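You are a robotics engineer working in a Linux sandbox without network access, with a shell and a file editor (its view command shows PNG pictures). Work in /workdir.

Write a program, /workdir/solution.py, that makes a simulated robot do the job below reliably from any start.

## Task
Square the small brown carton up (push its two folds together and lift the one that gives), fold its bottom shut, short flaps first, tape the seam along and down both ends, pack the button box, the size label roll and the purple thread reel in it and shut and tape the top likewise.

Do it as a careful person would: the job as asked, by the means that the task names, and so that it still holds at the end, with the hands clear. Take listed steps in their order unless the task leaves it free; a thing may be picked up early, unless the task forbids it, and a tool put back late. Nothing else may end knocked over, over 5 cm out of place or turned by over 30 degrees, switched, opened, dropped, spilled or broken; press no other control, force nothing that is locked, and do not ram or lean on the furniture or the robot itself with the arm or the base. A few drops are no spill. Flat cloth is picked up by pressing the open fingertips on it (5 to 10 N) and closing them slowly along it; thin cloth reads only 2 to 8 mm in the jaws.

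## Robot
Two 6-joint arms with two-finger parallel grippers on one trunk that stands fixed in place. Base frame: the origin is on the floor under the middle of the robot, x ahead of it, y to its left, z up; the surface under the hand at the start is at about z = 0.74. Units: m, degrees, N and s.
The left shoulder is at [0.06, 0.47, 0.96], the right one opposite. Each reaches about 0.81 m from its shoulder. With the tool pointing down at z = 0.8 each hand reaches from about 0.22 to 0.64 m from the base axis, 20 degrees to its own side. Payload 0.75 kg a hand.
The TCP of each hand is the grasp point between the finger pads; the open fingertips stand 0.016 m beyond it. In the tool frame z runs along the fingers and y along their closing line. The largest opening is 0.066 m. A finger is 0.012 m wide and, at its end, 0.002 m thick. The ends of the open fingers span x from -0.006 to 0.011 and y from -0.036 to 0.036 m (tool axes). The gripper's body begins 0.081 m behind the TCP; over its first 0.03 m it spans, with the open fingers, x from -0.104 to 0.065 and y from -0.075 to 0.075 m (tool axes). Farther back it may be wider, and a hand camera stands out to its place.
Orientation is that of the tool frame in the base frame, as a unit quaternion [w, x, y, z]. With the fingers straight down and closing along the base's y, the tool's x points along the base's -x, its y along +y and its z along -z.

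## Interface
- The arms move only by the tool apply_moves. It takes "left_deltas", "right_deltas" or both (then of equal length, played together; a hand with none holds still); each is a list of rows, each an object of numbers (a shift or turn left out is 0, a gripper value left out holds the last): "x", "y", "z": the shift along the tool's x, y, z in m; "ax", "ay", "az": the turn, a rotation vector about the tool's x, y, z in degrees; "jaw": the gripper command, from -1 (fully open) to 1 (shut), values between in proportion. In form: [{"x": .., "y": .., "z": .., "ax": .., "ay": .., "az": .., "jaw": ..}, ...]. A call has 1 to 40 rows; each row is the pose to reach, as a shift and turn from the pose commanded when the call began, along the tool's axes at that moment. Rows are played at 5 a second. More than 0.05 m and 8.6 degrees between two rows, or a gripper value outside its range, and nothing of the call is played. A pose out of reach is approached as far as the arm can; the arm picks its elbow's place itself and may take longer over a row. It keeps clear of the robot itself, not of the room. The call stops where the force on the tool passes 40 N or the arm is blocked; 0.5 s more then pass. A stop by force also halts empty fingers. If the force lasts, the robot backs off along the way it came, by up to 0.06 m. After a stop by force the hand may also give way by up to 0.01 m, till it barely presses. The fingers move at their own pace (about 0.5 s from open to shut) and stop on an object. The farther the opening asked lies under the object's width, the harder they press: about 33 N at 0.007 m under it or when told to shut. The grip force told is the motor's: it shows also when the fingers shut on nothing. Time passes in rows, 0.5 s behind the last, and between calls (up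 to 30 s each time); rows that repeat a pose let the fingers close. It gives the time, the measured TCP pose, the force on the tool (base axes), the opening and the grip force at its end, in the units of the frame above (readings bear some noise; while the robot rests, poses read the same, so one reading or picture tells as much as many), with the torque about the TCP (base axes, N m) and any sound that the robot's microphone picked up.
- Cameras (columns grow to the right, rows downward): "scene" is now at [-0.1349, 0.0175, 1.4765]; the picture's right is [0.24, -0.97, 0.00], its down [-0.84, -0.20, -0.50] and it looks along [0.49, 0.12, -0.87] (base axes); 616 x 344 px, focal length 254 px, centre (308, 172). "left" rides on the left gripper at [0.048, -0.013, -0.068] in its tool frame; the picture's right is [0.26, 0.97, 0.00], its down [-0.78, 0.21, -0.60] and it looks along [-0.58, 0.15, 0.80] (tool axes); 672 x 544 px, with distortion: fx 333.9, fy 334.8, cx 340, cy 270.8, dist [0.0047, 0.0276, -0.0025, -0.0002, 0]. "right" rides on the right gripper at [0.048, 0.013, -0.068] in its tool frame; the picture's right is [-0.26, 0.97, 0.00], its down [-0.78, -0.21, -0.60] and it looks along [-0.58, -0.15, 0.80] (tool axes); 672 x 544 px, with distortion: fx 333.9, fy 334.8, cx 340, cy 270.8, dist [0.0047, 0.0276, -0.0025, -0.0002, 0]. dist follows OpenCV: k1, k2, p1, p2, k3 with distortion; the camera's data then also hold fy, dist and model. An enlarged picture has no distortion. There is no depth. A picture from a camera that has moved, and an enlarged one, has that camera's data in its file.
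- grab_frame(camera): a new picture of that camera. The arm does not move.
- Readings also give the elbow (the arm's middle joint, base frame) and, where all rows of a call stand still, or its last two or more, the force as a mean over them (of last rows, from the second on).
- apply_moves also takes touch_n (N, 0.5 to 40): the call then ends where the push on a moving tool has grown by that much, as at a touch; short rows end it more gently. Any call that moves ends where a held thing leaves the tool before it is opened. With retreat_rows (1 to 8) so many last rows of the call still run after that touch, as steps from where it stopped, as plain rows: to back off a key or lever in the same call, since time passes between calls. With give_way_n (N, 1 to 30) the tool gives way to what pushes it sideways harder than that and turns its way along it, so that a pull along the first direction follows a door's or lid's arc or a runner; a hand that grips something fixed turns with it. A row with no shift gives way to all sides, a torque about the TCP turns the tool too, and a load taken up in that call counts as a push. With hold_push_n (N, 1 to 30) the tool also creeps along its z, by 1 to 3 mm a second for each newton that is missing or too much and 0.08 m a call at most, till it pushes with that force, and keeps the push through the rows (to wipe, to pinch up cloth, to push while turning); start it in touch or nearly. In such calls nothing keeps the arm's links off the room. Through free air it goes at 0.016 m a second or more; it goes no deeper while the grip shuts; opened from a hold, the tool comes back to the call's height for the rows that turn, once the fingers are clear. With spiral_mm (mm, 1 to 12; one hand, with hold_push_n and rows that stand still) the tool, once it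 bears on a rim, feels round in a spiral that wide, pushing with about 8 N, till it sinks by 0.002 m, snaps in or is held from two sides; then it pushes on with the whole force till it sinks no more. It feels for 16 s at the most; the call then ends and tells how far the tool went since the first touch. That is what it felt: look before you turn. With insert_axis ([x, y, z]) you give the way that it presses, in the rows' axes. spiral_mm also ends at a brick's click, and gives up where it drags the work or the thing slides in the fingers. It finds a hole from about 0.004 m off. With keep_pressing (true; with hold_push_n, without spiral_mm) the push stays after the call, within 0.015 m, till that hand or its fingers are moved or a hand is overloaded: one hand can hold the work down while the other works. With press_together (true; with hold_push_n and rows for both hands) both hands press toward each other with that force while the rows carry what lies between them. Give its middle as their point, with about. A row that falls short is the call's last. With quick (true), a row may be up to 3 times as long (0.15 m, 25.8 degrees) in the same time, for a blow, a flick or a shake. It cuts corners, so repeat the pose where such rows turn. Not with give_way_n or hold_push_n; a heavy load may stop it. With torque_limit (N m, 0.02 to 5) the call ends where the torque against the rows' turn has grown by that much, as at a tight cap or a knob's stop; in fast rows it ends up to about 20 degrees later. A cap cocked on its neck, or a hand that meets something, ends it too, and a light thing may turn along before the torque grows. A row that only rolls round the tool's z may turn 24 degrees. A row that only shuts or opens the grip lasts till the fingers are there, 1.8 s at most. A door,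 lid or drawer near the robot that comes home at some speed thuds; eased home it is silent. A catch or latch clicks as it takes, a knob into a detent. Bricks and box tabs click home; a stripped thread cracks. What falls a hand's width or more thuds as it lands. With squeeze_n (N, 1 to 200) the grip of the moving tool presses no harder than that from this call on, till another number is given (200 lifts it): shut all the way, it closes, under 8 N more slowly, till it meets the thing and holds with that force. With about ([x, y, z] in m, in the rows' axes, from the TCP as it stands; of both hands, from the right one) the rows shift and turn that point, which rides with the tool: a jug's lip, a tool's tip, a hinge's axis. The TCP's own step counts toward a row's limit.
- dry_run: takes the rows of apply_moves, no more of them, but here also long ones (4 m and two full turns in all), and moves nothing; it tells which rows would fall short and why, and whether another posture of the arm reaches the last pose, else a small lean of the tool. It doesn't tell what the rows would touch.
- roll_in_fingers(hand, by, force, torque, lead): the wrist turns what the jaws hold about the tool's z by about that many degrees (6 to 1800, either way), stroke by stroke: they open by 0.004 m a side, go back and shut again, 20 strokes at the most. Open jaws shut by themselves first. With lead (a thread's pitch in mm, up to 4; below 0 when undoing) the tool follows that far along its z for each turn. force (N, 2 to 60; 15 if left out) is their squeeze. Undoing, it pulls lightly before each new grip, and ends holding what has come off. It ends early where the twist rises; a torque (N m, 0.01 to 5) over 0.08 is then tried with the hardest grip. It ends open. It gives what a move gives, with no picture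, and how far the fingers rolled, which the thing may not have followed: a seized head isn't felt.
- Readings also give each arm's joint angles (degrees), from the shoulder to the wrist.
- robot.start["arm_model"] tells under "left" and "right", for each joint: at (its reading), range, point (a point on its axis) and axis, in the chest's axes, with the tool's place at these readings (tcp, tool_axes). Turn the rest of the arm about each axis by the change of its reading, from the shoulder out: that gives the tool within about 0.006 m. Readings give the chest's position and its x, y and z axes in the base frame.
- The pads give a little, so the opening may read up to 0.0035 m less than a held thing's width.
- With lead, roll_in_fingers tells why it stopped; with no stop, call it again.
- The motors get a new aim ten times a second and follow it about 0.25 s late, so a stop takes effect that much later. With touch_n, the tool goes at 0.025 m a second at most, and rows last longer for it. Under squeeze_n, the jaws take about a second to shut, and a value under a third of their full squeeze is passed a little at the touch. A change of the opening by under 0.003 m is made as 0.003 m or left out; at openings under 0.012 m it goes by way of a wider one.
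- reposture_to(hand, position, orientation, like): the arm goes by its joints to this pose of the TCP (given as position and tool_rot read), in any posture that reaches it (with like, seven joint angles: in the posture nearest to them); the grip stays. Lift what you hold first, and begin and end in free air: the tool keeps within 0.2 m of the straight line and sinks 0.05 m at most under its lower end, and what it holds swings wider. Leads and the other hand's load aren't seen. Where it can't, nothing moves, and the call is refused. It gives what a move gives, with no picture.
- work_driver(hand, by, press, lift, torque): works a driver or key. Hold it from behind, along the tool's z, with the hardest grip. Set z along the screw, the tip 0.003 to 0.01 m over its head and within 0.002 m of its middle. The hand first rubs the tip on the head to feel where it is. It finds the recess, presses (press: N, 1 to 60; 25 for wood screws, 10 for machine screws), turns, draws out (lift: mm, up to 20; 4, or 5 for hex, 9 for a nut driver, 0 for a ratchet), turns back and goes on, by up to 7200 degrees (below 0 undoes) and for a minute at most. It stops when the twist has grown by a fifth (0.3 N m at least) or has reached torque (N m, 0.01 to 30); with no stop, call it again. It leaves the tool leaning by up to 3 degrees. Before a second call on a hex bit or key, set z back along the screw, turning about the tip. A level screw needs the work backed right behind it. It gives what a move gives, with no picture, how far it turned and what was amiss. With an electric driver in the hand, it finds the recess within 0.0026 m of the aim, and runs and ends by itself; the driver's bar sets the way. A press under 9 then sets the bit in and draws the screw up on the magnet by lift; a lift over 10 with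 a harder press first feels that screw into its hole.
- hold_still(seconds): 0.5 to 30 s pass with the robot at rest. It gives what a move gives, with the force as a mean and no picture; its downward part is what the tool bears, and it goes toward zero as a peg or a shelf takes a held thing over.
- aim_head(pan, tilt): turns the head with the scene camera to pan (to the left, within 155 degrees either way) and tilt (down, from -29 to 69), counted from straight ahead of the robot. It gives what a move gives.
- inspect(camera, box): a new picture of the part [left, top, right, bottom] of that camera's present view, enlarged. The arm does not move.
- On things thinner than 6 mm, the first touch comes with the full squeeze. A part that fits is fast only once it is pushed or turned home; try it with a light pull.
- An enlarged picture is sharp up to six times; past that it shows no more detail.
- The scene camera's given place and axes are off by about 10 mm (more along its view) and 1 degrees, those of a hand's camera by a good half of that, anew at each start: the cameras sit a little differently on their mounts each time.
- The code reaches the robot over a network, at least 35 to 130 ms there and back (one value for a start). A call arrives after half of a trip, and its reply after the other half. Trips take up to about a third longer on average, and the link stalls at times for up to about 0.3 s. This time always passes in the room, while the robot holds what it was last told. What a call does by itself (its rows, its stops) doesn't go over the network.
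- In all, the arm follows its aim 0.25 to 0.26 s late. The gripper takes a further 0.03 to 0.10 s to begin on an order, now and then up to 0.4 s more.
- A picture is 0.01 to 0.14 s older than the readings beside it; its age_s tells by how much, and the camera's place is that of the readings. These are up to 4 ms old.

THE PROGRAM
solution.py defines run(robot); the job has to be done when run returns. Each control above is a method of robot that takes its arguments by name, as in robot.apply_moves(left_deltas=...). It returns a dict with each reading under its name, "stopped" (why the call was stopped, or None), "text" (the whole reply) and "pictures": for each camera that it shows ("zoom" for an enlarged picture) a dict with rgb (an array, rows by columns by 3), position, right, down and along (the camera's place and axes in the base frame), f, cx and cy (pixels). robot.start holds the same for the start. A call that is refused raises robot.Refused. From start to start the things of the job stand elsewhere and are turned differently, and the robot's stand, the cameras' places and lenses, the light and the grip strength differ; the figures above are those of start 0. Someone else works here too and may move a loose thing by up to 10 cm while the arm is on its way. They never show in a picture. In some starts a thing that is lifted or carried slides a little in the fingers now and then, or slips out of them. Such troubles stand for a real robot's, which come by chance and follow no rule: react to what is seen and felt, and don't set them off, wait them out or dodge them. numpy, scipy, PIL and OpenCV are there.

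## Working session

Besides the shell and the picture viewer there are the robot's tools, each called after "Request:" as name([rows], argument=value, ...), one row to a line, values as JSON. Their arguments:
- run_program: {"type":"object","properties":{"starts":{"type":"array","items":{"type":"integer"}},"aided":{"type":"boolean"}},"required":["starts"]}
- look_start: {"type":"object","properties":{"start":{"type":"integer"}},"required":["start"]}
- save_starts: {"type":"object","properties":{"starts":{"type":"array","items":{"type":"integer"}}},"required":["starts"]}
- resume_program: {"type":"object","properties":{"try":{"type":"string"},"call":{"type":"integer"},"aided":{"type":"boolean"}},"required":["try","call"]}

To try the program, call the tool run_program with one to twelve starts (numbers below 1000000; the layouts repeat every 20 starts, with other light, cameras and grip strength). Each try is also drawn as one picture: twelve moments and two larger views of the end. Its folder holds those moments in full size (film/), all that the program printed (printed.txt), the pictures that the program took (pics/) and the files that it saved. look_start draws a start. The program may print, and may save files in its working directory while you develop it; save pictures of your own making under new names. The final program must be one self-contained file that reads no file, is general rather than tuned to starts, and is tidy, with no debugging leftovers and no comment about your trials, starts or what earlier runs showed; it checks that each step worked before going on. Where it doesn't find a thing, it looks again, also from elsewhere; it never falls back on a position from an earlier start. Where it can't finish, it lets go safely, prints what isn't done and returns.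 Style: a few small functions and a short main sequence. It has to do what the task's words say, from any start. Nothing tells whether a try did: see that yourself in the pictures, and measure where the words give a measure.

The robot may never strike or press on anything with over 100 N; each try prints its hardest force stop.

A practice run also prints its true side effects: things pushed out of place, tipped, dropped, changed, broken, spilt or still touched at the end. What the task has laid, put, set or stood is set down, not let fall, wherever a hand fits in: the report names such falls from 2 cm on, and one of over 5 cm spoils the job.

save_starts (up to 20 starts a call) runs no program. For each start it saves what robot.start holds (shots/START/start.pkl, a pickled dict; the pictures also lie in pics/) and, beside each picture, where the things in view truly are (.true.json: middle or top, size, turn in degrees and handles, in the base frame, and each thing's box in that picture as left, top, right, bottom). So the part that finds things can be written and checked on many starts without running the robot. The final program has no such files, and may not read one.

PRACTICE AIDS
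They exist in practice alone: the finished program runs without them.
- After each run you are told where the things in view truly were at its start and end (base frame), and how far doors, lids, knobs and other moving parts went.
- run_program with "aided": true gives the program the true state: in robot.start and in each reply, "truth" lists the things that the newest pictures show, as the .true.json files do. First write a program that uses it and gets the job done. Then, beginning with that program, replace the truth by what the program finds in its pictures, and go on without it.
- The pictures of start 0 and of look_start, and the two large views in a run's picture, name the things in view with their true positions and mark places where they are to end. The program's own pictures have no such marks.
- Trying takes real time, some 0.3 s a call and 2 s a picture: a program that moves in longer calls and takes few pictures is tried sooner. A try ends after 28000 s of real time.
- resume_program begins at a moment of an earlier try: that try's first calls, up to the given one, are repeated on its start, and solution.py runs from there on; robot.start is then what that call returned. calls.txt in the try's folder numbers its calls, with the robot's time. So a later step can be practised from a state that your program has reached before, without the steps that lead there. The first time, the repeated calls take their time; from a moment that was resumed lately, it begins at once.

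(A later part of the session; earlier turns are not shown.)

```bash
cd /workdir && cat src/a_arm.py src/b_see.py
```

```text
"""Squares up a flat carton, tapes its bottom, packs three things in it and tapes it shut.

All poses are those of the fingertips, in the base frame: (position, tool axes, jaw opening).
The scene camera and the arms' joint offsets are calibrated against each other at the start.
"""
from contextlib import contextmanager, suppress
from dataclasses import dataclass, replace
from itertools import product

import cv2
import numpy as np
from scipy.optimize import least_squares, minimize
from scipy.spatial.transform import Rotation

X, Y, Z = np.eye(3)
TABLE = 0.74
DECK_EDGE, DECK_TOP = 0.176, 0.845
OPEN, SHUT = 0.066, 0.0
TCP_TO_TIP = 0.016


class Failed(Exception):
    """A step that could not be done."""


class Dropped(Failed):
    """What a hand was to carry has been missed or has slipped out of it."""


# ---------------------------------------------------------------- geometry

def sin(degrees):
    return np.sin(np.radians(degrees))


def cos(degrees):
    return np.cos(np.radians(degrees))


def norm(vector):
    return float(np.linalg.norm(vector))


def unit(vector):
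    return np.asarray(vector, float) / norm(vector)


def heading(yaw):
    return np.array([cos(yaw), sin(yaw), 0.0])


def yaw_of(vector):
    return float(np.degrees(np.arctan2(vector[1], vector[0])))


def wrap(angle, period=360):
    return (angle + period / 2) % period - period / 2


def at_height(point, z):
    return np.array([point[0], point[1], z], float)


def rot(axis, degrees):
    return Rotation.from_rotvec(unit(axis) * np.radians(degrees)).as_matrix()


def turn_between(first, second):
    """The rotation vector, in degrees and in the axes of the first, that leads to the second."""
    return np.degrees(Rotation.from_matrix(first.T @ second).as_rotvec())


def frame(fingers, closing):
    """Tool axes with the fingers along a direction and the closing line as near to another as can be."""
    z = unit(fingers)
    y = unit(closing - z * (z @ closing))
    return np.column_stack([np.cross(y, z), y, z])


def aim(yaw, pitch):
    """Tool axes with the fingers toward yaw, pitched down, the closing line level and the big camera on top."""
    return frame(cos(pitch) * heading(yaw) - sin(pitch) * Z, heading(yaw + 90))


def cuboid(xs, ys, zs):
    return np.array(list(product(xs, ys, zs)), float)


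def cylinder(radius, heights, x=0.0, y=0.0):
    return np.array([[x + radius * cos(a), y + radius * sin(a), z] for z in heights for a in range(0, 360, 15)])


# points on the open fingers, their rail, the small camera and the big one
HAND_HULL = np.vstack([*(cuboid(np.linspace(-1, 1, 3) * (0.005 + 0.4 * d), (-0.036 - d / 3, 0.036 + d / 3), (-d,)) for d in (0, 0.02, 0.04)),
                       cuboid((-0.028, 0.028), np.linspace(-0.075, 0.075, 7), (-0.097, -0.116)),
                       cuboid((0.065,), (-0.028, 0, 0.028), (-0.084, -0.116)),
                       cuboid((-0.11, -0.07), (-0.035, 0, 0.035), (-0.116, -0.156))])


# ---------------------------------------------------------------- arms

class Arm:
    """One arm: its kinematics, the pose that it is meant to have and the pose that it was last sent."""
    UPPER, FORE, HAND, KINK, REACH = 0.30594, 0.3, 0.21575, 11.25, 0.602
    LIMITS = np.array([[-175, 175], [-104, 100], [2, 178], [-175, 175], [8, 126], [-175, 175]], float)
    FRICTION = np.array([0.18, 0.62, 0.4, 0.2, 0.15, 0.22])
    DROOP = np.array([0, 0.5, 0, 0, 0, 0])
    ELBOW_FLEX = 3.5

    def __init__(self, rig, name):
        self.rig, self.name = rig, name
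        self.side = 1 if name == 'left' else -1
        self.shoulder = np.array([0.06, 0.47 * self.side, 0.96])
        self.offsets = np.zeros(6)
        self.hull, self.carrying, self.jaw = HAND_HULL, False, OPEN
        self.adopt()

    def links(self, q):
        """The level direction of the arm's plane, and the forearm's axes."""
        out = heading(-self.side * q[0])
        fore, across = sin(q[1] + q[2]) * out + cos(q[1] + q[2]) * Z, np.cross(Z, out)
        return out, np.column_stack([np.cross(across, fore), across, fore])

    def forward(self, q):
        out, fore = self.links(q)
        wrist = [-self.side * q[3], q[4], -self.side * q[5]]
        axes = fore @ Rotation.from_euler('ZYZ', wrist, degrees=True).as_matrix()
        elbow = self.shoulder + self.UPPER * (sin(q[1] + self.KINK) * out + cos(q[1] + self.KINK) * Z)
        return elbow + self.FORE * fore[:, 2] + self.HAND * axes[:, 2], axes

    def stretch(self, p, R):
        """The way from the shoulder to the wrist, its angle from upright, and how much farther the arm would reach."""
        d = p - self.HAND * R[:, 2] - self.shoulder
        slope = np.degrees(np.arccos(d[2] / norm(d)))
        return d, slope, min(self.REACH, (self.UPPER + self.FORE) * cos(max(0, slope - 81))) - norm(d)

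    def inverse(self, p, R, near=None):
        """Joint angles for a pose, or for the nearest one in reach; without near, the wrist is not flipped."""
        d, slope, spare = self.stretch(p, R)
        span = norm(d) + min(0, spare)
        upper, fore = (np.degrees(np.arccos((a * a + span * span - b * b) / (2 * a * span)))
                       for a, b in ((self.UPPER, self.FORE), (self.FORE, self.UPPER)))
        arm = [-self.side * yaw_of(d), slope - upper - self.KINK, upper + fore + self.KINK]
        M = self.links(arm)[1].T @ R
        q = np.array([*arm, -self.side * yaw_of(M[:, 2]), np.degrees(np.arccos(np.clip(M[2, 2], -1, 1))),
                      -self.side * yaw_of(M[2] * [-1, 1, 0])])
        if near is None:
            return q
        flipped = q * [1, 1, 1, 1, -1, 1] + [0, 0, 0, 180, 0, 180]
        return near + min((wrap(k - near) for k in (q, flipped)), key=norm)

    def error(self, q):
        """By how much the true joint angles exceed their readings."""
        out, fore = self.links(q)
        lever = out @ (self.FORE * fore[:, 2] + self.HAND * self.forward(q)[1][:, 2])
        return self.offsets + [0, 0, self.ELBOW_FLEX * (lever - 0.36), 0, 0, 0]

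    def margin(self, poses):
        """How easily a path is followed: the least room, in degrees or mm, to a joint limit or to full stretch."""
        q = np.degrees(np.unwrap(np.radians([self.inverse(p, R) for p, R, *_ in poses]), axis=0))
        spare = min(self.stretch(p, R)[2] for p, R, *_ in poses)
        return min((q - self.LIMITS[:, 0]).min(), (self.LIMITS[:, 1] - q).min(), 1000 * spare)

    def lowest(self, p, R):
        return p[2] + (self.hull @ R[2]).min()

    def deck_room(self, p, R):
        """How far the hand keeps off the robot's deck, as the robot itself reckons it."""
        q = self.inverse(p, R)
        p, R = self.forward(q - self.error(q))
        corners = p + self.hull @ R.T
        return np.maximum(corners[:, 0] - DECK_EDGE, corners[:, 2] - DECK_TOP).min()

    def reading(self, name):
        return self.rig.last[f'{self.name}_{name}']

    def read_joints(self):
        w, x, y, z = self.reading('tool_rot')
        R = Rotation.from_quat([x, y, z, w]).as_matrix()
        coarse = np.delete(self.reading('joint angles'), 2)
        return self.inverse(np.array(self.reading('position')) + TCP_TO_TIP * R[:, 2], R, coarse)

    def measured(self):
        """The pose that the hand truly has."""
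        q = self.read_joints()
        return self.forward(q + self.error(q))

    def where(self, point=(0, 0, 0)):
        p, R = self.measured()
        return p + R @ point

    def raw(self, q):
        """The TCP pose that the motors read at these motor angles."""
        p, R = self.forward(q)
        return p - TCP_TO_TIP * R[:, 2], R

    def adopt(self):
        """Takes the measured pose as the one meant, as the robot does after a stop."""
        q = self.read_joints()
        self.q, self.sent = q + self.error(q), self.raw(q)
        self.p, self.R = self.forward(self.q)
        self.bias, self.sliding, self.in_step = np.zeros(3), np.zeros(6), False

    def command(self, p, R, jaw):
        """Makes a pose the one meant and gives what to send for it, allowing for offsets, droop and friction."""
        q = self.inverse(p + self.bias, R, self.q)
        self.sliding = np.clip(self.sliding + (q - self.q) / 0.08, -1, 1)
        self.p, self.R, self.jaw, self.q = p, R, jaw, q
        motor = q - self.error(q) - self.DROOP + self.FRICTION * self.sliding
        motor[2] = max(motor[2], 18.0)
        return self.raw(motor)

    def row(self, start, pose, jaw):
        values = (*(start[1].T @ (pose[0] - start[0])), *turn_between(start[1], pose[1]), 1 - 2 * jaw / OPEN)
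        return dict(zip(('x', 'y', 'z', 'ax', 'ay', 'az', 'jaw'), map(float, values)))

    def move(self, p=None, R=None, jaw=None, **options):
        return self.rig.move({self: [(p, R, jaw)]}, **options)

    def shift(self, by, **options):
        return self.move(self.p + by, **options)

    def follow(self, path, **options):
        return self.rig.move({self: path}, **options)

    def creep(self, points):
        """Goes through points that lie close together, correcting its aim at each."""
        for p in points:
            self.move(p, step=0.003)
            self.bias = self.bias + 0.8 * (self.p - self.where())

    def feel(self):
        """Lowers the hand bit by bit till it sinks no more, and gives that height."""
        heights = []
        for step in [0.007] + 24 * [0.0035]:
            self.shift(-step * Z, step=0.004)
            heights.append(self.where()[2])
            if len(heights) > 2 and heights[-3] - heights[-1] < 0.0015:
                self.move(at_height(self.p, heights[-1]))
                return heights[-1]
        raise Failed('nothing was felt under the hand')

    def grip(self, jaw):
        """Sets the opening, slowly."""
        self.hull, self.carrying = HAND_HULL, False
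        for _ in range(3):
            width = min(self.reading('width'), OPEN)
            steps = max(1, int(abs(jaw - width) / 0.005))
            if self.follow([(None, None, float(w)) for w in np.linspace(width, jaw, steps + 1)[1:].clip(0, OPEN)]):
                return

    def take(self, least_width):
        """Shuts the fingers on something that is to be carried."""
        self.grip(SHUT)
        self.carrying = True
        if self.reading('width') < least_width:
            raise Dropped('the fingers shut on nothing')


def fill_in(arm, path):
    """The way points of a path, behind the arm's present pose, with what is left out kept from before."""
    poses = [(arm.p, arm.R, arm.jaw)]
    for point in path:
        point = tuple(point) + (None,) * (3 - len(point))
        poses.append(tuple(old if new is None else new for new, old in zip(point, poses[-1])))
    return poses


def subdivide(paths, step, turn):
    """Cuts the arms' paths alike into rows that shift and turn no more than step and turn."""
    full = {arm: fill_in(arm, path) for arm, path in paths.items()}
    rows = {arm: [] for arm in paths}
    for k in range(len(next(iter(paths.values())))):
        legs = {arm: (poses[k + 1][0] - poses[k][0], turn_between(poses[k][1], poses[k + 1][1])) for arm, poses in full.items()}
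        count = int(max(max(norm(d) / step, norm(r) / turn) for d, r in legs.values()) + 0.999) or 1
        for arm, (d, r) in legs.items():
            (p, R, _), jaw = full[arm][k], full[arm][k + 1][2]
            rows[arm] += [(p + d * t, R @ Rotation.from_rotvec(np.radians(r) * t).as_matrix(), jaw)
                          for t in np.arange(1, count + 1) / count]
    return rows


class Rig:
    """The robot: both arms, the scene camera and what was heard."""
    PARK = {'left': np.array([0.27, 0.36, 1.06]), 'right': np.array([0.27, -0.54, 1.06])}

    def __init__(self, robot):
        self.robot, self.last, self.heard = robot, robot.start, ''
        self.left, self.right = Arm(self, 'left'), Arm(self, 'right')
        self.camera_error, self.colour_gain, self.scene = np.zeros(6), np.ones(3), robot.start['pictures']['scene']
        self.carton = self.gun = self.gun_home = self.grip = self.goods = self.spot = self.back = None

    def call(self, name, **arguments):
        reply = getattr(self.robot, name)(**arguments)
        if 'left_position' in reply:
            self.last = reply
        self.heard += str(reply.get('heard') or '')
        return reply

    def wait(self, seconds):
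        self.call('hold_still', seconds=seconds)

    def move(self, paths, step=0.03, turn=5.5, **options):
        """Plays {arm: [pose, ...]} for one arm or both together; tells whether it ran to its end."""
        rows = subdivide(paths, step, turn)
        for first in range(0, len(next(iter(rows.values()))), 28):
            deltas = {}
            for arm, poses in rows.items():
                start = arm.sent
                deltas[f'{arm.name}_deltas'] = []
                for p, R, jaw in poses[first:first + 28]:
                    arm.sent = arm.command(p, R, jaw)
                    deltas[f'{arm.name}_deltas'].append(arm.row(start, arm.sent, jaw))
            reply = self.call('apply_moves', **deltas, **options)
            if reply['stopped'] or 'out of reach' in reply['text']:
                for arm in rows:
                    arm.adopt()
                if 'held thing' in str(reply['stopped']) and any(arm.carrying for arm in rows):
                    raise Dropped('something slipped out of the fingers')
                return False
        return True

    def settle(self, *arms, point=(0, 0, 0), within=0.0015):
        """Corrects the aim of hands in free air till they stand where they are meant to."""
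        for _ in range(4):
            misses = {arm: arm.p + arm.R @ point - arm.where(point) for arm in arms}
            misses = {arm: miss for arm, miss in misses.items() if norm(miss) > within}
            if not misses:
                return
            for arm, miss in misses.items():
                arm.bias = arm.bias + 0.8 * miss * min(1, 0.015 / norm(miss))
            self.move({arm: [()] for arm in misses})

    def travel(self, goals):
        """Goes by the joints to {arm: pose} through free air, no lower than the lower end."""
        ends = {arm: arm.inverse(*goal[:2]) for arm, goal in goals.items()}
        count = 1 + int(max(np.abs(q - arm.q).max() for arm, q in ends.items()) / 4)
        paths = {}
        for arm, q in ends.items():
            poses = [arm.forward(k) for k in np.linspace(arm.q, q, count + 1)]
            floor = min(arm.lowest(*poses[0]), arm.lowest(*poses[-1]))
            paths[arm] = [(p + max(0, floor - arm.lowest(p, R)) * Z, R, *goals[arm][2:]) for p, R in poses[1:]]
            arm.bias = np.zeros(3)
        if not self.move(paths):
            raise Failed('an arm was held up on its way')

    def park(self, *arms, clear=0.99):
        """Lifts the hands to a clear height and takes them out of the camera's view."""
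        self.move({arm: [(arm.p + max(0, min(0.14, clear - arm.lowest(arm.p, arm.R))) * Z,)] for arm in arms})
        self.travel({arm: (self.PARK[arm.name], aim(-40 * arm.side, 75)) for arm in arms})
< truncated lines 351-405 >
...array(picture['rgb'], np.float32), (0, 0), 1.0) * np.float32(colour_gain)
        self.hue, self.sat, self.val = cv2.split(cv2.cvtColor(self.rgb / 255, cv2.COLOR_RGB2HSV))
        self.tape = self.colour(15, 36, 0.62) & (self.val > 0.25)
        self.card = self.colour(18, 42, 0.33) & (self.val > 0.12)
        self.white = (self.sat < 0.3) & (self.val > 0.5) & (self.rgb[..., 0] > 0.95 * self.rgb[..., 2])
        amber = self.colour(34, 62, 0.4) & (self.val > 0.4)
        self.masks = {'tape': self.tape, 'white': self.white, 'amber': amber, 'red': self.colour(-20, 13, 0.5),
                      'pale': self.white | self.colour(34, 70, 0.2), 'blue': self.colour(200, 240, 0.4),
                      'purple': self.colour(255, 325, 0.3)}
        self.table = self.colour(180, 240, 0.07) & (self.sat < 0.38) & (self.val > 0.2)
        self.robot = ~self.card & ((self.val < 0.14) | (self.val < 0.28) & (self.sat < 0.45) | (self.val < 0.42) & (self.sat < 0.12))

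    def place(self, camera_error):
        self.origin = np.array(self.picture['position']) + camera_error[:3]
        self.axes = Rotation.from_rotvec(camera_error[3:]).apply([self.picture[k] for k in ('right', 'down', 'along')])

    def colour(self, low_hue, high_hue, least_saturation):
        return ((self.hue - low_hue) % 360 < high_hue - low_hue) & (self.sat > least_saturation)

    def project(self, points):
        local = (points - self.origin) @ self.axes.T
        return self.middle + self.f * local[..., :2] / local[..., 2:]

    def ground(self, pixels, z):
        """The points at a height that these pixels show."""
        rays = (np.asarray(pixels) - self.middle) / self.f @ self.axes[:2] + self.axes[2]
        return self.origin + rays * (z - self.origin[2]) / rays[..., 2:]

    def outline(self, solids):
        """The mask of the pixels that some convex solids, given by their corners, cover."""
        mask = np.zeros(self.val.shape, np.uint8)
        for corners in solids:
            cv2.fillConvexPoly(mask, cv2.convexHull((16 * self.project(corners)).astype(np.int32)), 1, cv2.LINE_8, 4)
        return mask

    def hide(self, solid):
        """Counts what lies within a solid's outline as part of the robot."""
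        hidden = self.outline([solid]) > 0
        self.robot, self.white = self.robot | hidden, self.white & ~hidden

    def votes(self, mask):
        """1 for a pixel of the mask, 0 where the robot may hide it, else -1."""
        return np.where(mask, 1, np.where(self.robot, 0, -1)).astype(np.float32)

    def support(self, solids, votes):
        mask = self.outline(solids)
        return cv2.mean(votes, mask)[0] * cv2.countNonZero(mask)

    def share(self, solids, mask):
        """The part of the solids' outline that the mask fills, of all that the robot does not hide."""
        shown = (self.outline(solids) > 0) & (mask | ~self.robot)
        return float((mask & shown).sum() / max(1, shown.sum()))

    def blobs(self, mask, least_area, z):
        """The patches of a mask that are no smaller than an area in m2, as points at a height, the largest first."""
        count, labels, stats, _ = cv2.connectedComponentsWithStats(cv2.medianBlur(mask.astype(np.uint8), 3))
        areas = stats[:, cv2.CC_STAT_AREA] * ((self.origin[2] - z) / self.axes[2, 2] / self.f) ** 2
        return [self.ground(np.argwhere(labels == k)[:, ::-1], z) for k in np.argsort(-areas) if k and areas[k] > least_area]


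def climb(score, start, steps, rounds=5):
    """The parameters of the nearest peak of a score, by a pattern search with shrinking steps."""
    x, steps = np.array(start, float), np.array(steps, float)
    best = score(x)
    for _ in range(rounds):
        for _ in range(25):
            before = x
            for change in (*np.diag(steps), *np.diag(-steps), None):
                trial = 2 * x - before if change is None else x + change
                value = score(trial)
                if value > best:
                    x, best = trial, value
            if x is before:
                break
        steps /= 2
    return x


def slide(score, start, steps):
    """Like climb, for a score whose peak is a slanting ridge."""
    x = np.zeros(len(start))
    for size in (1, 0.5, -0.3):
        simplex = x + size * np.vstack([0 * x, np.eye(len(x))])
        x = minimize(lambda k: -score(start + k * steps), x, method='Nelder-Mead',
                     options={'initial_simplex': simplex, 'xatol': 0.03, 'fatol': np.inf}).x
    return start + x * steps


def placed(solids, x, y, yaw=0.0):
    turn = rot(Z, yaw).T
    return [corners @ turn + [x, y, TABLE] for corners in solids]


def long_axis(points):
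    """The yaw of the longer side of the least rectangle round some points."""
    _, (a, b), angle = cv2.minAreaRect(np.float32(points[:, :2] * 1000))
    return angle if a > b else angle + 90

# the carton, hinge to hinge
LENGTH, WIDTH, HEIGHT, FLAP, BOARD = 0.19, 0.129, 0.096, 0.066, 0.0035
EDGE = HEIGHT / 2 + FLAP
RIM_ON_FLAPS, RIM_ON_BOTTOM = TABLE + FLAP + HEIGHT, TABLE + BOARD + HEIGHT
# the walls spring back till the short flaps stop them
WALL_ANGLE = {RIM_ON_FLAPS: 87.5, RIM_ON_BOTTOM: 92.5}


def lying_carton(opening=2.0, tilt=0.0):
    """The carton's boards as it lies: x from its left fold, opened by an angle and tilted about that fold."""
    front, side = (size * np.array([cos(a), 0, sin(a)]) for size, a in ((LENGTH, tilt), (WIDTH, tilt + opening)))
    solids = []
    for start, along, upper in ((0 * X, front, -1), (front, side, -1), (0 * X, side, 1), (side, front, 1)):
        axes = np.array([unit(along), Y, upper * np.cross(unit(along), Y)])
        reach = EDGE if along is front else EDGE - 0.004
        for inset, half in ((0, HEIGHT / 2), (0.003, reach)):
            solids.append(start + BOARD * Z + cuboid((inset, norm(along) - inset), (-half, half), (0, BOARD)) @ axes)
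    return solids


@dataclass
class Flat:
    """The lying carton: the middle of its left fold, the yaw toward its right fold, and how far it is opened and tilted."""
    fold: np.ndarray
    yaw: float
    opening: float = 2.0
    tilt: float = 0.0

    @property
    def axes(self):
        return heading(self.yaw), heading(self.yaw + 90)

    def point(self, along, across=0.0, up=0.0):
        return self.fold + rot(Z, self.yaw) @ [along, across, up]

    def solids(self):
        return placed(lying_carton(self.opening, self.tilt), *self.fold[:2], self.yaw)


def fit_flat(view, guess, lifted=False):
    def model(k):
        return Flat(at_height(k, TABLE), *k[2:])

    votes = view.votes(view.card & ~view.tape)
    start, steps = [*guess.fold[:2], guess.yaw, guess.opening, guess.tilt], [0.008, 0.008, 2, 4, 2]
    size = 5 if lifted else 3
    return model(climb(lambda k: view.support(model(k).solids(), votes), start[:size], steps[:size]))


def find_flat(view):
    """The flat carton in a picture, or None."""
    for points in view.blobs(view.card & ~view.tape, 0.02, TABLE + 0.008):
        yaw = wrap(long_axis(points) + 90, 180) - 90
        flat = fit_flat(view, Flat(points.mean(0) - (LENGTH + WIDTH) / 2 * heading(yaw), yaw))
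        if view.share(flat.solids(), view.card) > 0.9:
            return flat
    return None


@dataclass
class Box:
    """The standing carton: its middle on the table, the yaw of its seam, the angle between its walls,
    the height of its rim, and how far its upper flaps are folded in (the right or near one first)."""
    middle: np.ndarray
    yaw: float
    angle: float = 90.0
    rim: float = RIM_ON_FLAPS
    long_flaps: tuple = (0.0, 0.0)
    short_flaps: tuple = (0.0, 0.0)

    @property
    def axes(self):
        return heading(self.yaw), heading(self.yaw + 90)

    def point(self, along, across=0.0, above_rim=0.0):
        return at_height(self.middle, self.rim) + rot(Z, self.yaw) @ [along, across, above_rim]

    def with_flap(self, kind, side, fold):
        return replace(self, **{kind: tuple(fold if k == side else old for k, old in zip((-1, 1), getattr(self, kind)))})

    def corner(self, along, across, outset=BOARD / 2):
        """The top corner on the side that two signs give."""
        return self.point(along * LENGTH / 2, across * (BOARD / 2 + outset)) + across * WIDTH / 2 * heading(self.yaw + self.angle) \
            + along * outset * heading(self.yaw + self.angle - 90)

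    def wall(self, along, across):
        """The middle of the flap hinge on the side that one sign gives, and the direction into the carton there."""
        if along:
            return self.point(along * LENGTH / 2, 0, -0.004), -along * heading(self.yaw + self.angle - 90)
        return self.point(0, across * BOARD / 2) + across * WIDTH / 2 * heading(self.yaw + self.angle), -across * self.axes[1]

    def solids(self):
        corners = [self.corner(*signs, 0) for signs in product((-1, 1), repeat=2)]
        solids = [np.array(corners + [at_height(c, TABLE) for c in corners])]
        for side, long, short in zip((-1, 1), self.long_flaps, self.short_flaps):
            for ends, inward, fold, drop in (([self.corner(k, side, 0) for k in (-1, 1)], self.yaw + 90, long, 0),
                                             ([self.corner(side, k, 0) for k in (-1, 1)], self.yaw + self.angle - 90, short, 0.004)):
                hinge = np.array(ends) + 0.004 * unit(ends[1] - ends[0]) * [[1], [-1]] - drop * Z
                solids.append(np.vstack([hinge, hinge + FLAP * (cos(fold) * Z - sin(fold) * side * heading(inward))]))
        return solids


def box_votes(view):
    """Votes for the standing carton; they count little next to white, for the leaflet's pictures are of the same brown."""
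    near_white = cv2.distanceTransform(np.uint8(~view.white), cv2.DIST_L2, 3) < 0.025 * view.f
    return view.votes(view.card) * np.where(near_white & view.card, 0.3, 1).astype(np.float32) - view.white


def fit_box(view, votes, guess, free=None):
    """Fits the carton's place and yaw and, if named as free, its 'angle' or its 'long_flaps'."""
    def model(k):
        more = {'angle': k[-1], 'long_flaps': tuple(k[3:])}
        return replace(guess, middle=at_height(k, TABLE), yaw=k[2], **({free: more[free]} if free else {}))

    start = np.hstack([guess.middle[:2], guess.yaw, getattr(guess, free) if free else []])
    return model(slide(lambda k: view.support(model(k).solids(), votes), start, np.array([0.012, 0.012, 5, 8, 8])[:len(start)]))


FINGERS = np.vstack([cuboid((-0.004, 0.004), (-0.001, 0.001), (0,)), cuboid((-0.021, 0.021), (-0.014, 0.014), (-0.04,))])


def find_fingertip(view, p, R, within):
    """The pixel of the shut fingertips that are expected at a pose, or None."""
    scale = view.f / ((p - view.origin) @ view.axes[2])
    size, pad = int(0.022 * scale), int(within * scale)
    expected = view.project(p)
    x, y = np.round(expected).astype(int)
    if not (size <= x < view.val.shape[1] - size and size <= y < view.val.shape[0] - size):
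        return None
    wedge = view.outline([p + FINGERS @ R.T])[y - size:y + size + 1, x - size:x + size + 1] > 0
    disc = np.hypot(*np.mgrid[-size:size + 1, -size:size + 1]) <= size
    template = np.float32(disc * np.where(wedge, 1, -1) / disc.sum())
    dark = np.pad(np.float32(2 * np.clip((0.42 - view.val) / 0.16, 0, 1) * (view.sat < 0.45) - 1), pad)
    match = cv2.matchTemplate(dark[y - size:y + size + 2 * pad + 1, x - size:x + size + 2 * pad + 1], template, cv2.TM_CCORR)
    _, best, _, place = cv2.minMaxLoc(match)
    return expected + place - pad if best > 0.75 else None


@dataclass
class Thing:
    """A loose thing: its size, its parts (each with its colour and the colour that it covers),
    its place on the carton's floor, and where it was last seen."""
    name: str
    size: tuple
    parts: list
    slot: tuple = None
    middle: np.ndarray = None
    yaw: float = 0.0

    @property
    def round(self):
        return self.size[0] == self.size[1]

    def point(self, along=0.0, across=0.0, up=0.0):
        return self.middle + rot(Z, self.yaw) @ [along, across, up]

    def gap(self, points):
        """How near some points come to it."""
        x, y, z = np.abs((points - self.middle) @ rot(Z, self.yaw)).T
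        beside = np.hypot(x, y) - self.size[0] / 2 if self.round else np.maximum(x - self.size[0] / 2, y - self.size[1] / 2)
        return np.maximum(beside, z - self.size[2]).min()


def reel():
    parts = [(cylinder(0.0205, (0.004, 0.056)), 'purple', None), (cylinder(0.022, (0.055, 0.058)), 'pale', 'purple')]
    return Thing('the thread reel', (0.044, 0.044, 0.058), parts, (0.017, -0.031))


def label_roll():
    parts = [(cylinder(0.0115, (0.03,)), 'amber', 'white'), (cylinder(0.025, (0, 0.03)), 'white', None)]
    return Thing('the label roll', (0.05, 0.05, 0.03), parts, (0.034, 0.031))


def button_box():
    parts = [(cuboid((-0.0375, 0.0375), (-0.024, 0.024), (0, 0.032)), 'blue', None),
             (cuboid((-0.031, 0.031), (-0.018, 0.018), (0.032,)), 'white', 'blue')]
    return Thing('the button box', (0.075, 0.048, 0.032), parts, (-0.036, 0.02))


def tape_gun():
    parts = [(cuboid((-0.06, 0.067), (-0.009, 0.009), (0.013, 0.045)), 'red', None),
             (cylinder(0.0505, (0.004, 0.054), 0.128, 0.0275), 'tape', None),
             (cylinder(0.036, (0.053,), 0.128, 0.0275), 'red', 'tape')]
    return Thing('the tape gun', (0.12, 0.022, 0.047), parts)


def find_thing(view, thing):
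    """Notes where a picture shows the thing best; tells whether it shows it at all."""
    def score(k):
        return sum(view.support(placed([solid], *k), vote) for (solid, _, _), vote in zip(thing.parts, votes))

    def agreement(k):
        masks = [view.outline(placed([solid], *k)) > 0 for solid, _, _ in thing.parts]
        covered = sum((mask for mask, part in zip(masks, thing.parts) if part[2]), 0 * masks[0]) > 0
        shown = [mask if under else mask & ~covered for mask, (_, _, under) in zip(masks, thing.parts)]
        return min((mask & view.masks[part[1]]).sum() / max(1, mask.sum()) for mask, part in zip(shown, thing.parts))

    votes = [view.votes(view.masks[colour]) - (view.votes(view.masks[under]) if under else 0) for _, colour, under in thing.parts]
    first, colour, _ = thing.parts[0]
    fits = [climb(score, [*points.mean(0)[:2], wrap(long_axis(points), 180) + turn], [0.005, 0.005, 4])
            for points in view.blobs(view.masks[colour], 1.2e-4, TABLE + first[:, 2].mean())[:12] for turn in (0, 180)]
    best = max(fits, key=agreement, default=None)
    if best is None or agreement(best) < 0.45:
        return False
    thing.middle, thing.yaw = at_height(best, TABLE), best[2]
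    return True


def leaflet_front(view):
    """The x of the foot of the leaflet that stands behind the work."""
    for points in view.blobs(view.white, 0.01, TABLE)[:1]:
        bands = np.round(points[:, 1] / 0.02)
        return float(np.percentile([points[bands == k, 0].min() for k in np.unique(bands)], 25))
    return None
```

```bash
cd /workdir && sed -n 345,400p src/a_arm.py; sed -n 1,16p src/b_see.py; cat src/c_cal.py
```

```text
            raise Failed('an arm was held up on its way')

    def park(self, *arms, clear=0.99):
        """Lifts the hands to a clear height and takes them out of the camera's view."""
        self.move({arm: [(arm.p + max(0, min(0.14, clear - arm.lowest(arm.p, arm.R))) * Z,)] for arm in arms})
        self.travel({arm: (self.PARK[arm.name], aim(-40 * arm.side, 75)) for arm in arms})
        for arm in arms:
            if not arm.in_step:
                x, y, z, w = map(float, Rotation.from_matrix(arm.sent[1]).as_quat())
                self.call('reposture_to', hand=arm.name, position=arm.sent[0].tolist(), orientation=[w, x, y, z],
                          like=np.insert(arm.q, 2, 0).tolist())
                arm.in_step = True

    def withdraw(self):
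        """Lets go of whatever is held and parks the hands."""
        for arm in (self.right, self.left):
            if arm.carrying:
                arm.grip(OPEN)
            if norm(arm.p - self.PARK[arm.name]) > 0.02:
                self.park(arm)

    @contextmanager
    def attempt(self):
        """A piece of work that is given up where its thing slips away; the hands are parked after it."""
        with suppress(Dropped):
            yield
        self.withdraw()

    def turn_head(self, pan):
        """Turns the head, and with it the camera's error."""
        self.call('aim_head', pan=pan, tilt=52)
        pictures = self.scene, self.call('grab_frame', camera='scene')['pictures']['scene']
        before, after = (np.array([picture[k] for k in ('right', 'down', 'along')]) for picture in pictures)
        self.scene, self.camera_error = pictures[1], (self.camera_error.reshape(2, 3) @ before.T @ after).ravel()

    def overview(self, pan):
        self.turn_head(pan)
        return self.look(at_height(0.56 * heading(pan) - 0.1 * X, TABLE), 0.5)

    def look(self, point, half_width):
        """An enlarged picture of the scene round a point."""
        whole = View(self.scene, self.camera_error, self.colour_gain)
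        half = whole.f * half_width / norm(point - whole.origin) * np.array([1, 0.56])
        middle = np.clip(whole.project(point), half, whole.val.shape[::-1] - half)
        box = [int(k) for k in (*(middle - half), *(middle + half))]
        return View(self.call('inspect', camera='scene', box=box)['pictures']['zoom'], self.camera_error, self.colour_gain)


# ---------------------------------------------------------------- seeing

CARD_COLOUR = np.array([180.0, 143.0, 98.0])


class View:
    """A picture with its camera put right and its colours balanced on the carton's brown."""

    def __init__(self, picture, camera_error, colour_gain):
        self.picture = picture
        self.f, self.middle = picture['f'], np.array([picture['cx'], picture['cy']]) - 0.5
        self.place(camera_error)
        self.rgb = cv2.GaussianBlur(np.asarray(picture['rgb'], np.float32), (0, 0), 1.0) * np.float32(colour_gain)
        self.hue, self.sat, self.val = cv2.split(cv2.cvtColor(self.rgb / 255, cv2.COLOR_RGB2HSV))
        self.tape = self.colour(15, 36, 0.62) & (self.val > 0.25)

# ---------------------------------------------------------------- calibration

# fingertip position, yaw and pitch of the left hand, then of the right one
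CALIBRATION_POSES = [((0.35, 0.08, 0.89), -90, 12, (0.33, -0.31, 0.89), 90, 12),
                     ((0.39, -0.03, 0.89), -90, 25, (0.37, -0.32, 0.88), 62, 25),
                     ((0.33, -0.05, 0.84), -90, 45, (0.43, -0.18, 0.84), 90, 40),
                     ((0.40, 0.00, 0.84), -120, 55, (0.30, -0.15, 0.83), 120, 55),
                     ((0.42, 0.07, 0.85), -120, 60, (0.39, -0.14, 0.83), 145, 55),
                     ((0.27, 0.07, 0.90), -120, 55, (0.37, -0.31, 0.90), 150, 70),
                     ((0.27, 0.06, 0.94), -150, 12, (0.26, -0.24, 0.97), 150, 55),
                     ((0.43, 0.22, 0.86), -70, 50, (0.47, -0.43, 0.87), 60, 50),
                     ((0.38, 0.34, 0.88), -80, 55, (0.42, -0.58, 0.86), 65, 55)]
CAMERA_SPREAD = [0.013, 0.01, 0.013, 0.018, 0.018, 0.018]
JOINT_SPREAD = [1.5, 0.8, 1.0, 4.0, 1.5]
PANS = (-15, -35, 10)


def survey(rig):
    """Parks the arms, balances the colours and finds the flat carton, turning the head if need be."""
    rig.park(rig.left, rig.right)
    for pan in PANS:
        view = rig.overview(pan)
        for points in view.blobs(view.colour(20, 44, 0.28) & (view.val > 0.3), 0.03, TABLE)[:3]:
            columns, rows = np.round(view.project(points)).astype(int).T
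            rig.colour_gain = CARD_COLOUR / np.median(view.rgb[rows, columns], axis=0)
            rig.carton = find_flat(View(view.picture, rig.camera_error, rig.colour_gain))
            if rig.carton:
                return
        rig.colour_gain = np.ones(3)
    raise Failed('the carton was not found')


def fold_pixels(view, flat):
    """The pixels of the flat carton's two folds; their true distance tells how far off the camera is."""
    solids, votes = lying_carton(), view.votes(view.card & ~view.tape)
    x, y, yaw, stretch, _ = climb(lambda k: view.support(placed([s * [k[3], k[4], 1] for s in solids], *k[:3]), votes),
                                  [*flat.fold[:2], flat.yaw, 1, 1], [0.004, 0.004, 1, 0.012, 0.012])
    return view.project(np.array([x, y, TABLE + 0.007]) + np.outer([0, stretch * (LENGTH + WIDTH)], heading(yaw)))


def fit_calibration(rig, shots, within, ruler):
    """Fits the camera's error and the joint offsets to the fingertips that lie near where they are expected."""
    def apply(k):
        rig.camera_error, rig.left.offsets[:5], rig.right.offsets[:5] = k[:6], k[6:11], k[11:]
        for view in [ruler[0]] + [shot[0] for shot in shots]:
            view.place(rig.camera_error)

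    def misses(k):
        apply(k * spread)
        tips = [(view.project(arm.forward(q + arm.error(q))[0]) - pixel) / view.f / 0.0015 for view, arm, q, pixel in seen]
        length = norm(np.diff(ruler[0].ground(ruler[1], TABLE + 0.007), axis=0))
        return np.concatenate([*tips, [(length - LENGTH - WIDTH) / 0.0015]])

    def softened(k):
        miss = misses(k)
        return np.concatenate([np.sign(miss) * np.sqrt(4 * np.log1p(miss ** 2 / 4)), k])

    spread = np.array(CAMERA_SPREAD + 2 * JOINT_SPREAD)
    seen = [(view, arm, q, find_fingertip(view, *arm.forward(q + arm.error(q)), within)) for view, arm, q in shots]
    seen = [shot for shot in seen if shot[3] is not None]
    rough = least_squares(lambda k: np.concatenate([misses(k) / 3, k]), np.zeros(16), loss='soft_l1').x
    miss = misses(least_squares(softened, rough).x)[:-1].reshape(-1, 2)
    return [arm for (_, arm, _, _), m in zip(seen, miss) if norm(m) < 3]


def calibrate(rig):
    """Shows the fingertips to the camera in several postures, so that hands and pictures agree."""
    view = rig.look(rig.carton.point(0.16), 0.28)
    ruler, shots = (view, fold_pixels(view, fit_flat(view, rig.carton))), []
    for nudge in (0 * Y, 0.03 * X - 0.04 * Y):
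        for poses in CALIBRATION_POSES:
            goals = {arm: (nudge + p, aim(yaw, pitch), SHUT) for arm, (p, yaw, pitch) in ((rig.left, poses[:3]), (rig.right, poses[3:]))}
            rig.travel(goals)
            shots += [(rig.look(arm.p, 0.24), arm, arm.read_joints()) for arm in goals]
        rig.park(rig.left, rig.right, clear=0)
        fit_calibration(rig, shots, 0.06, ruler)
        agreed = fit_calibration(rig, shots, 0.012, ruler)
        if min(agreed.count(rig.left), agreed.count(rig.right)) >= 6:
            return
    raise Failed('the camera does not show the fingertips')


def locate(rig, thing):
    """Finds a thing where it was last seen, or else anywhere on the table, turning the head if need be."""
    if thing.middle is not None and find_thing(rig.look(thing.middle, 0.3), thing):
        return
    for pan in PANS:
        if find_thing(rig.overview(pan), thing):
            find_thing(rig.look(thing.middle, 0.3), thing)
            rig.turn_head(PANS[0])
            return
    raise Failed(f'{thing.name} was not found')


def has_moved(rig, thing):
    """A last look at a thing, past the hand that is about to take it."""
    seen = replace(thing)
    find_thing(rig.look(thing.middle, 0.3), seen)
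    return norm(seen.middle - thing.middle) > 0.012


def see_flat(rig):
    """The flat carton as it lies now."""
    flat = find_flat(rig.look(rig.carton.point(0.16), 0.3)) or find_flat(rig.overview(PANS[0]))
    if not flat:
        raise Failed('the carton was lost from sight')
    rig.carton = flat
    return flat


def see_lifted(rig, flat):
    """The lying carton, which may be opened or tilted."""
    view = rig.look(flat.point(0.16, 0, 0.05), 0.3)
    votes = view.votes(view.card & ~view.tape)
    fits = [fit_flat(view, replace(flat, opening=opening, tilt=tilt), lifted=True) for opening, tilt in ((48, 0), (22, 0), (2, 15))]
    return max(fits, key=lambda fit: view.support(fit.solids(), votes))


def see_box(rig, free=None):
    """The standing carton as it is now; it is sought farther round if it is not where it was."""
    for reach, half_width in ((0.03, 0.36), (0.12, 0.5)):
        old, view = rig.carton, rig.look(rig.carton.point(0, 0, -0.03), half_width)
        view.hide(rig.right.where() + cuboid(*[(-0.04, 0.04)] * 3))
        votes, shifts = box_votes(view), np.arange(-reach, reach + 0.01, 0.03)

        def support(box):
            return view.support(box.solids(), votes)

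        guesses = [max((replace(old, middle=old.middle + [x, y, 0], yaw=old.yaw + turn) for x, y in product(shifts, shifts)), key=support)
                   for turn in (0, -15, 15, -35, 35)]
        box = max((fit_box(view, votes, guess, free) for guess in guesses), key=support)
        if view.share(box.solids(), view.card) > 0.85:
            rig.carton = box
            return box
    raise Failed('the carton was lost from sight')


def find_everything(rig):
    view = rig.overview(PANS[0])
    rig.back = leaflet_front(view) or see_flat(rig).fold[0] + 0.15
    rig.gun, rig.goods = tape_gun(), [button_box(), reel(), label_roll()]
    for thing in [rig.gun] + rig.goods:
        find_thing(view, thing)
        locate(rig, thing)
```

```bash
cd /workdir && cat src/d_square.py
```

```text
# ---------------------------------------------------------------- squaring up

SEAM_YAW = -33
WALL_MIDDLE = RIM_ON_FLAPS - HEIGHT / 2
PINCH_DEPTH = 0.036


def pin(flat, height):
    """The left hand's pose just short of the ledge by which the lower board sticks out."""
    v = flat.axes[1]
    return flat.point(0.108, -EDGE - 0.008, height), rot(v, -28) @ frame(sin(27) * v - cos(27) * Z, v)


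def flat_place(rig, flat):
    """The nearest place where the flat carton lies clear of the deck and the gun and in both hands' reach."""
    y = np.clip(flat.fold[1], max(-0.075, rig.gun.middle[1] + 0.473), 0.16)
    least_x = 0.41 - rig.left.deck_room(*pin(Flat(np.array([0.41, y, TABLE]), -90), 0.01))
    return Flat(np.array([np.clip(flat.point(0.16)[0], least_x + 0.009, 0.48), y, TABLE]), -90)


def drag(rig, ways, press):
    """Leads something under pressed fingertips along the easiest way, (arm, [first pose, last pose]); it turns only as it slides."""
    arm, ((start, R), (end, turned)) = max(ways, key=lambda way: min(8, way[0].margin(way[1])))
    rig.travel({arm: (start + 0.055 * Z, R, OPEN)})
    arm.move(start)
    rig.settle(arm)
    pressed = arm.feel() - press
    detour = (start + end) / 2 - max(0, 0.04 - norm(end - start) / 2) * Y
    arm.follow([(at_height(start, pressed),), (at_height(detour, pressed), turned), (at_height(end, pressed),)], step=0.005, turn=1.5)
    for _ in range(2):
        arm.shift((end - arm.where()) * [1, 1, 0], step=0.003)
    arm.move(at_height(arm.where(), start[2] + 0.015), step=0.005)
    rig.park(arm)


def drag_into_reach(rig):
    """Drags the flat carton to where both hands can get at it."""
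    for attempt in range(5):
        flat = see_flat(rig)
        goal = flat_place(rig, flat)
        near = norm(goal.point(0.16) - flat.point(0.16)) < 0.012 + 0.003 * attempt and abs(goal.yaw - flat.yaw) < 5 + 2 * attempt
        if near and rig.left.deck_room(*pin(flat, 0.01)) > 0.004 - 0.003 * attempt:
            return
        drag(rig, [(arm, [(f.point(along, 0, 0.025), aim(f.yaw + 90, 90)) for f in (flat, goal)])
                   for along in (0.155, 0.2, 0.11) for arm in (rig.right, rig.left)], 0.012 + 0.003 * attempt)
    raise Failed('the carton could not be brought into reach')


def lifter(flat, lower_tip, pitch, jaw=OPEN):
    """The right hand with its lower fingertip at a point, set to lift the carton's right fold."""
    (u, v), slant = flat.axes, np.interp(flat.fold[1], [-0.02, 0.11], [30, 10])
    R = rot(v, -pitch) @ frame(sin(slant) * v - cos(slant) * u, Z)
    return lower_tip + jaw / 2 * R[:, 1], R, jaw


def lifter_arc(flat, angles):
    """The right hand's way round the crease between the two lower walls."""
    radii, pitches = np.interp(angles, [0, 60], [0.115, 0.106]), np.interp(angles, [15, 40], [38, 30])
    return [lifter(flat, flat.point(LENGTH + r * cos(a), -0.07, r * sin(a)), pitch) for a, r, pitch in zip(angles, radii, pitches)]


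def lift_fold(rig, flat, pin_height):
    """The left hand pins the lower board by the ledge that sticks out; the right pushes its fold in and up."""
    left, right, (u, v) = rig.left, rig.right, flat.axes
    (ledge, R), beside = pin(flat, 0.02), lifter(flat, flat.point(LENGTH + WIDTH + 0.008, -0.07, 0.02), 38)
    ready = {left: (ledge, R, SHUT), right: beside}
    rig.travel({arm: (p + 0.1 * Z + 0.02 * v, R, jaw) for arm, (p, R, jaw) in ready.items()})
    rig.move({arm: [pose] for arm, pose in ready.items()}, step=0.02)
    rig.settle(left, right)
    floor = replace(flat, fold=flat.fold + (right.feel() - beside[0][2] + 0.02) * Z)
    ledge = at_height(ledge, left.feel() + pin_height)
    left.move(ledge + 0.016 * Z - 0.003 * v, R, step=0.005)
    left.creep([ledge + ahead * v + up * Z for ahead, up in ((-0.002, 0.009), (0, 0.004), (0.003, 0.001), (0.006, 0), (0.01, 0), (0.014, -0.001))])
    left.follow([(left.p + 0.004 * v - 0.008 * Z,), (left.p + 0.008 * v - 0.024 * Z,)], step=0.002)
    right.follow(lifter_arc(floor, [0]), step=0.004)
    rig.move({right: lifter_arc(floor, np.linspace(2, 48, 24)), left: [(left.p + k * v,) for k in np.linspace(0, 0.012, 24)]})
    opened = see_lifted(rig, flat).opening > 35
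    right.follow(lifter_arc(floor, np.linspace(48, 12 * opened, 14)))
    right.shift(0.05 * u + 0.015 * Z, step=0.01)
    left.follow([(left.p + 0.024 * Z - 0.016 * v,), (left.p + 0.04 * Z - 0.03 * v,), (left.p + 0.13 * Z - 0.03 * v,)], step=0.006)
    rig.park(left, right)
    return opened


def stands(rig, expected):
    """Whether the carton is seen to stand where it was put."""
    flat, rig.carton = rig.carton, expected
    with suppress(Failed):
        box = see_box(rig, 'angle')
        if norm(box.middle - expected.middle) < 0.05 and box.angle < 45:
            return True
    rig.carton = flat
    return False


def tipping_path(flat):
    """The right hand's way under the upper long flap and up with it, while the jaws close."""
    (u, v), slant = flat.axes, np.interp(flat.fold[1], [0.05, 0.16], [5, 20])
    level, height = frame(cos(slant) * v - sin(slant) * u, -Z), WIDTH * sin(flat.opening) + 1.5 * BOARD
    steep, R = (rot(u, -pitch) @ level for pitch in (52, 38))
    lower_tip = flat.point(0.165, -EDGE - 0.008, height - 0.022)
    path = [(lower_tip - OPEN / 2 * steep[:, 1] + up * Z, steep, OPEN) for up in (0.09, 0.03, 0)]
    for tilt, jaw in zip(np.linspace(0, 38, 12), np.linspace(OPEN, SHUT, 12)):
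        path.append((flat.point(0.165, EDGE) + rot(u, -tilt) @ (height * Z - (2 * EDGE - PINCH_DEPTH) * v), R, jaw))
    return path


def stand_up(rig, flat):
    """Takes the opened carton by its upper long flap and stands it on its top flaps."""
    arm, path = rig.right, tipping_path(flat)
    fold = np.array([min(0.45, rig.back - 0.145), min(flat.fold[1] - 0.02, max(rig.gun.middle[1] + 0.37, -0.04)), TABLE])
    box = Box(fold - 0.157 * Y, -97, flat.opening)
    p = box.wall(0, 1)[0] - 0.052 * box.axes[0] + (FLAP - PINCH_DEPTH) * Z
    R = rot(Z, box.yaw - flat.yaw) @ rot(flat.axes[0], -52) @ path[-1][1]
    rig.travel({arm: path[0]})
    arm.move(*path[1], step=0.015)
    rig.settle(arm, within=0.003)
    arm.follow(path[2:], step=0.007)
    arm.grip(SHUT)
    arm.follow([(arm.p + 0.045 * Z,), (p + 0.025 * Z, R)], step=0.012, turn=4)
    rig.settle(arm, within=0.003)
    arm.move(p - 0.002 * Z, step=0.003)
    arm.grip(0.04)
    arm.shift(-0.06 * R[:, 2], step=0.01)
    rig.park(arm)
    return stands(rig, box)


def open_and_stand(rig):
    for pin_height in (0.0065, 0.0055, 0.0075, 0.0045, 0.0065, 0.0055):
        drag_into_reach(rig)
        if lift_fold(rig, rig.carton, pin_height) and stand_up(rig, see_lifted(rig, rig.carton)):
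            return
    raise Failed('the carton would not open')


def overbend(rig, box, angle):
    """Pushes the two folds together, with the flanks of the shut fingers, till the walls stand at an angle."""
    arms, folds = (rig.left, rig.right), [at_height(box.corner(k, k), WALL_MIDDLE) for k in (-1, 1)]
    line = unit(folds[1] - folds[0])
    flanks = {arm: np.array([0, -0.012 * arm.side, -0.025]) for arm in arms}

    def push(by, share=0.5, **options):
        rig.move({rig.left: [(rig.left.p + share * by * line,)], rig.right: [(rig.right.p - (1 - share) * by * line,)]}, **options)

    def excess():
        diagonal = norm(LENGTH * X + WIDTH * heading(angle)) + BOARD
        return norm(rig.left.where(flanks[rig.left]) - rig.right.where(flanks[rig.right])) - diagonal

    turns = {rig.left: aim(yaw_of(line) + 52, 25), rig.right: aim(yaw_of(line) + 138, 30)}
    rig.travel({arm: (fold - turns[arm] @ flanks[arm] - 0.025 * arm.side * line + 0.13 * Z, turns[arm], SHUT)
                for arm, fold in zip(arms, folds)})
    rig.move({arm: [(arm.p - 0.13 * Z,)] for arm in arms}, step=0.02)
    rig.settle(*arms)
    push(0.05, step=0.004)
    push(excess(), share=0.15, step=0.004)
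    for _ in range(3):
        push(np.clip(excess(), 0, 0.02), step=0.002)
    rig.wait(30)
    rig.carton = Box(at_height(sum(arm.where(flanks[arm]) for arm in arms) / 2, TABLE), yaw_of(line) - 37)
    push(-0.14, step=0.004)
    rig.park(*arms, clear=1.0)


def square_up(rig):
    angle = 128
    for _ in range(4):
        box = see_box(rig, 'angle')
        if box.angle > 86:
            return
        overbend(rig, box, angle)
        angle += 3
    raise Failed('the carton would not stay square')


def carrying_paths(box, middle, turn):
    """The ways in which a hand that pinches one of the upright flaps can shift and turn the carton."""
    stages = [replace(box, middle=box.middle + k * (middle - box.middle), yaw=box.yaw + k * turn) for k in np.linspace(0, 1, 9)]
    upright = [(0, 1), (0, -1)] + [(1, 0), (-1, 0)] * (not any(box.short_flaps))
    for side, flip, lean in product(upright, (1, -1), (0, -25, 25)):
        walls = [stage.wall(*side) for stage in stages]
        yield [(hinge + 0.03 * Z, rot(inward, lean) @ frame(-Z, flip * inward)) for hinge, inward in walls]


def work_spot(rig):
    """Where the carton is folded and taped: in the left hand's reach, off the leaflet, and beside the goods if may be."""
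    x = np.clip(rig.back - 0.19, 0.34, 0.41)
    beside_goods = min([thing.middle[1] - 0.17 for thing in rig.goods], default=0)
    return np.array([x, np.clip(beside_goods, 0.7 * x - 0.408, -0.11), TABLE])


def set_in_place(rig):
    """Turns the carton, by an upright flap, so that its seam runs as the tape gun needs it."""
    arm, spot = rig.right, rig.spot
    for _ in range(4):
        box = see_box(rig, 'angle')
        turn = wrap(SEAM_YAW - box.yaw, 180)
        if norm(spot - box.middle) < 0.015 and abs(turn) < 5 and 78 < box.angle < 94:
            rig.carton = replace(box, yaw=SEAM_YAW - turn, angle=WALL_ANGLE[box.rim])
            return
        turns = [turn] + [turn - 180 * np.sign(turn)] * int(abs(turn) > 70)
        turn, path = max(((t, path) for t in turns for path in carrying_paths(box, spot, t)),
                         key=lambda way: min(arm.margin(way[1]), 25) + 40 * -way[1][0][1][2, 2])
        (p, R), end = path[0], path[-1][0]
        rig.travel({arm: (p + 0.08 * Z, R, 0.05)})
        arm.move(p, step=0.012)
        rig.settle(arm)
        arm.grip(SHUT)
        arm.follow([(p + 0.014 * Z, R) for p, R in path] + [(end,)], step=0.015, turn=4)
        arm.grip(0.045)
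        arm.shift(0.07 * Z, step=0.015)
        rig.carton = replace(box, middle=spot, yaw=box.yaw + turn, angle=WALL_ANGLE[box.rim])
        rig.park(arm)
    raise Failed('the carton could not be turned')
```

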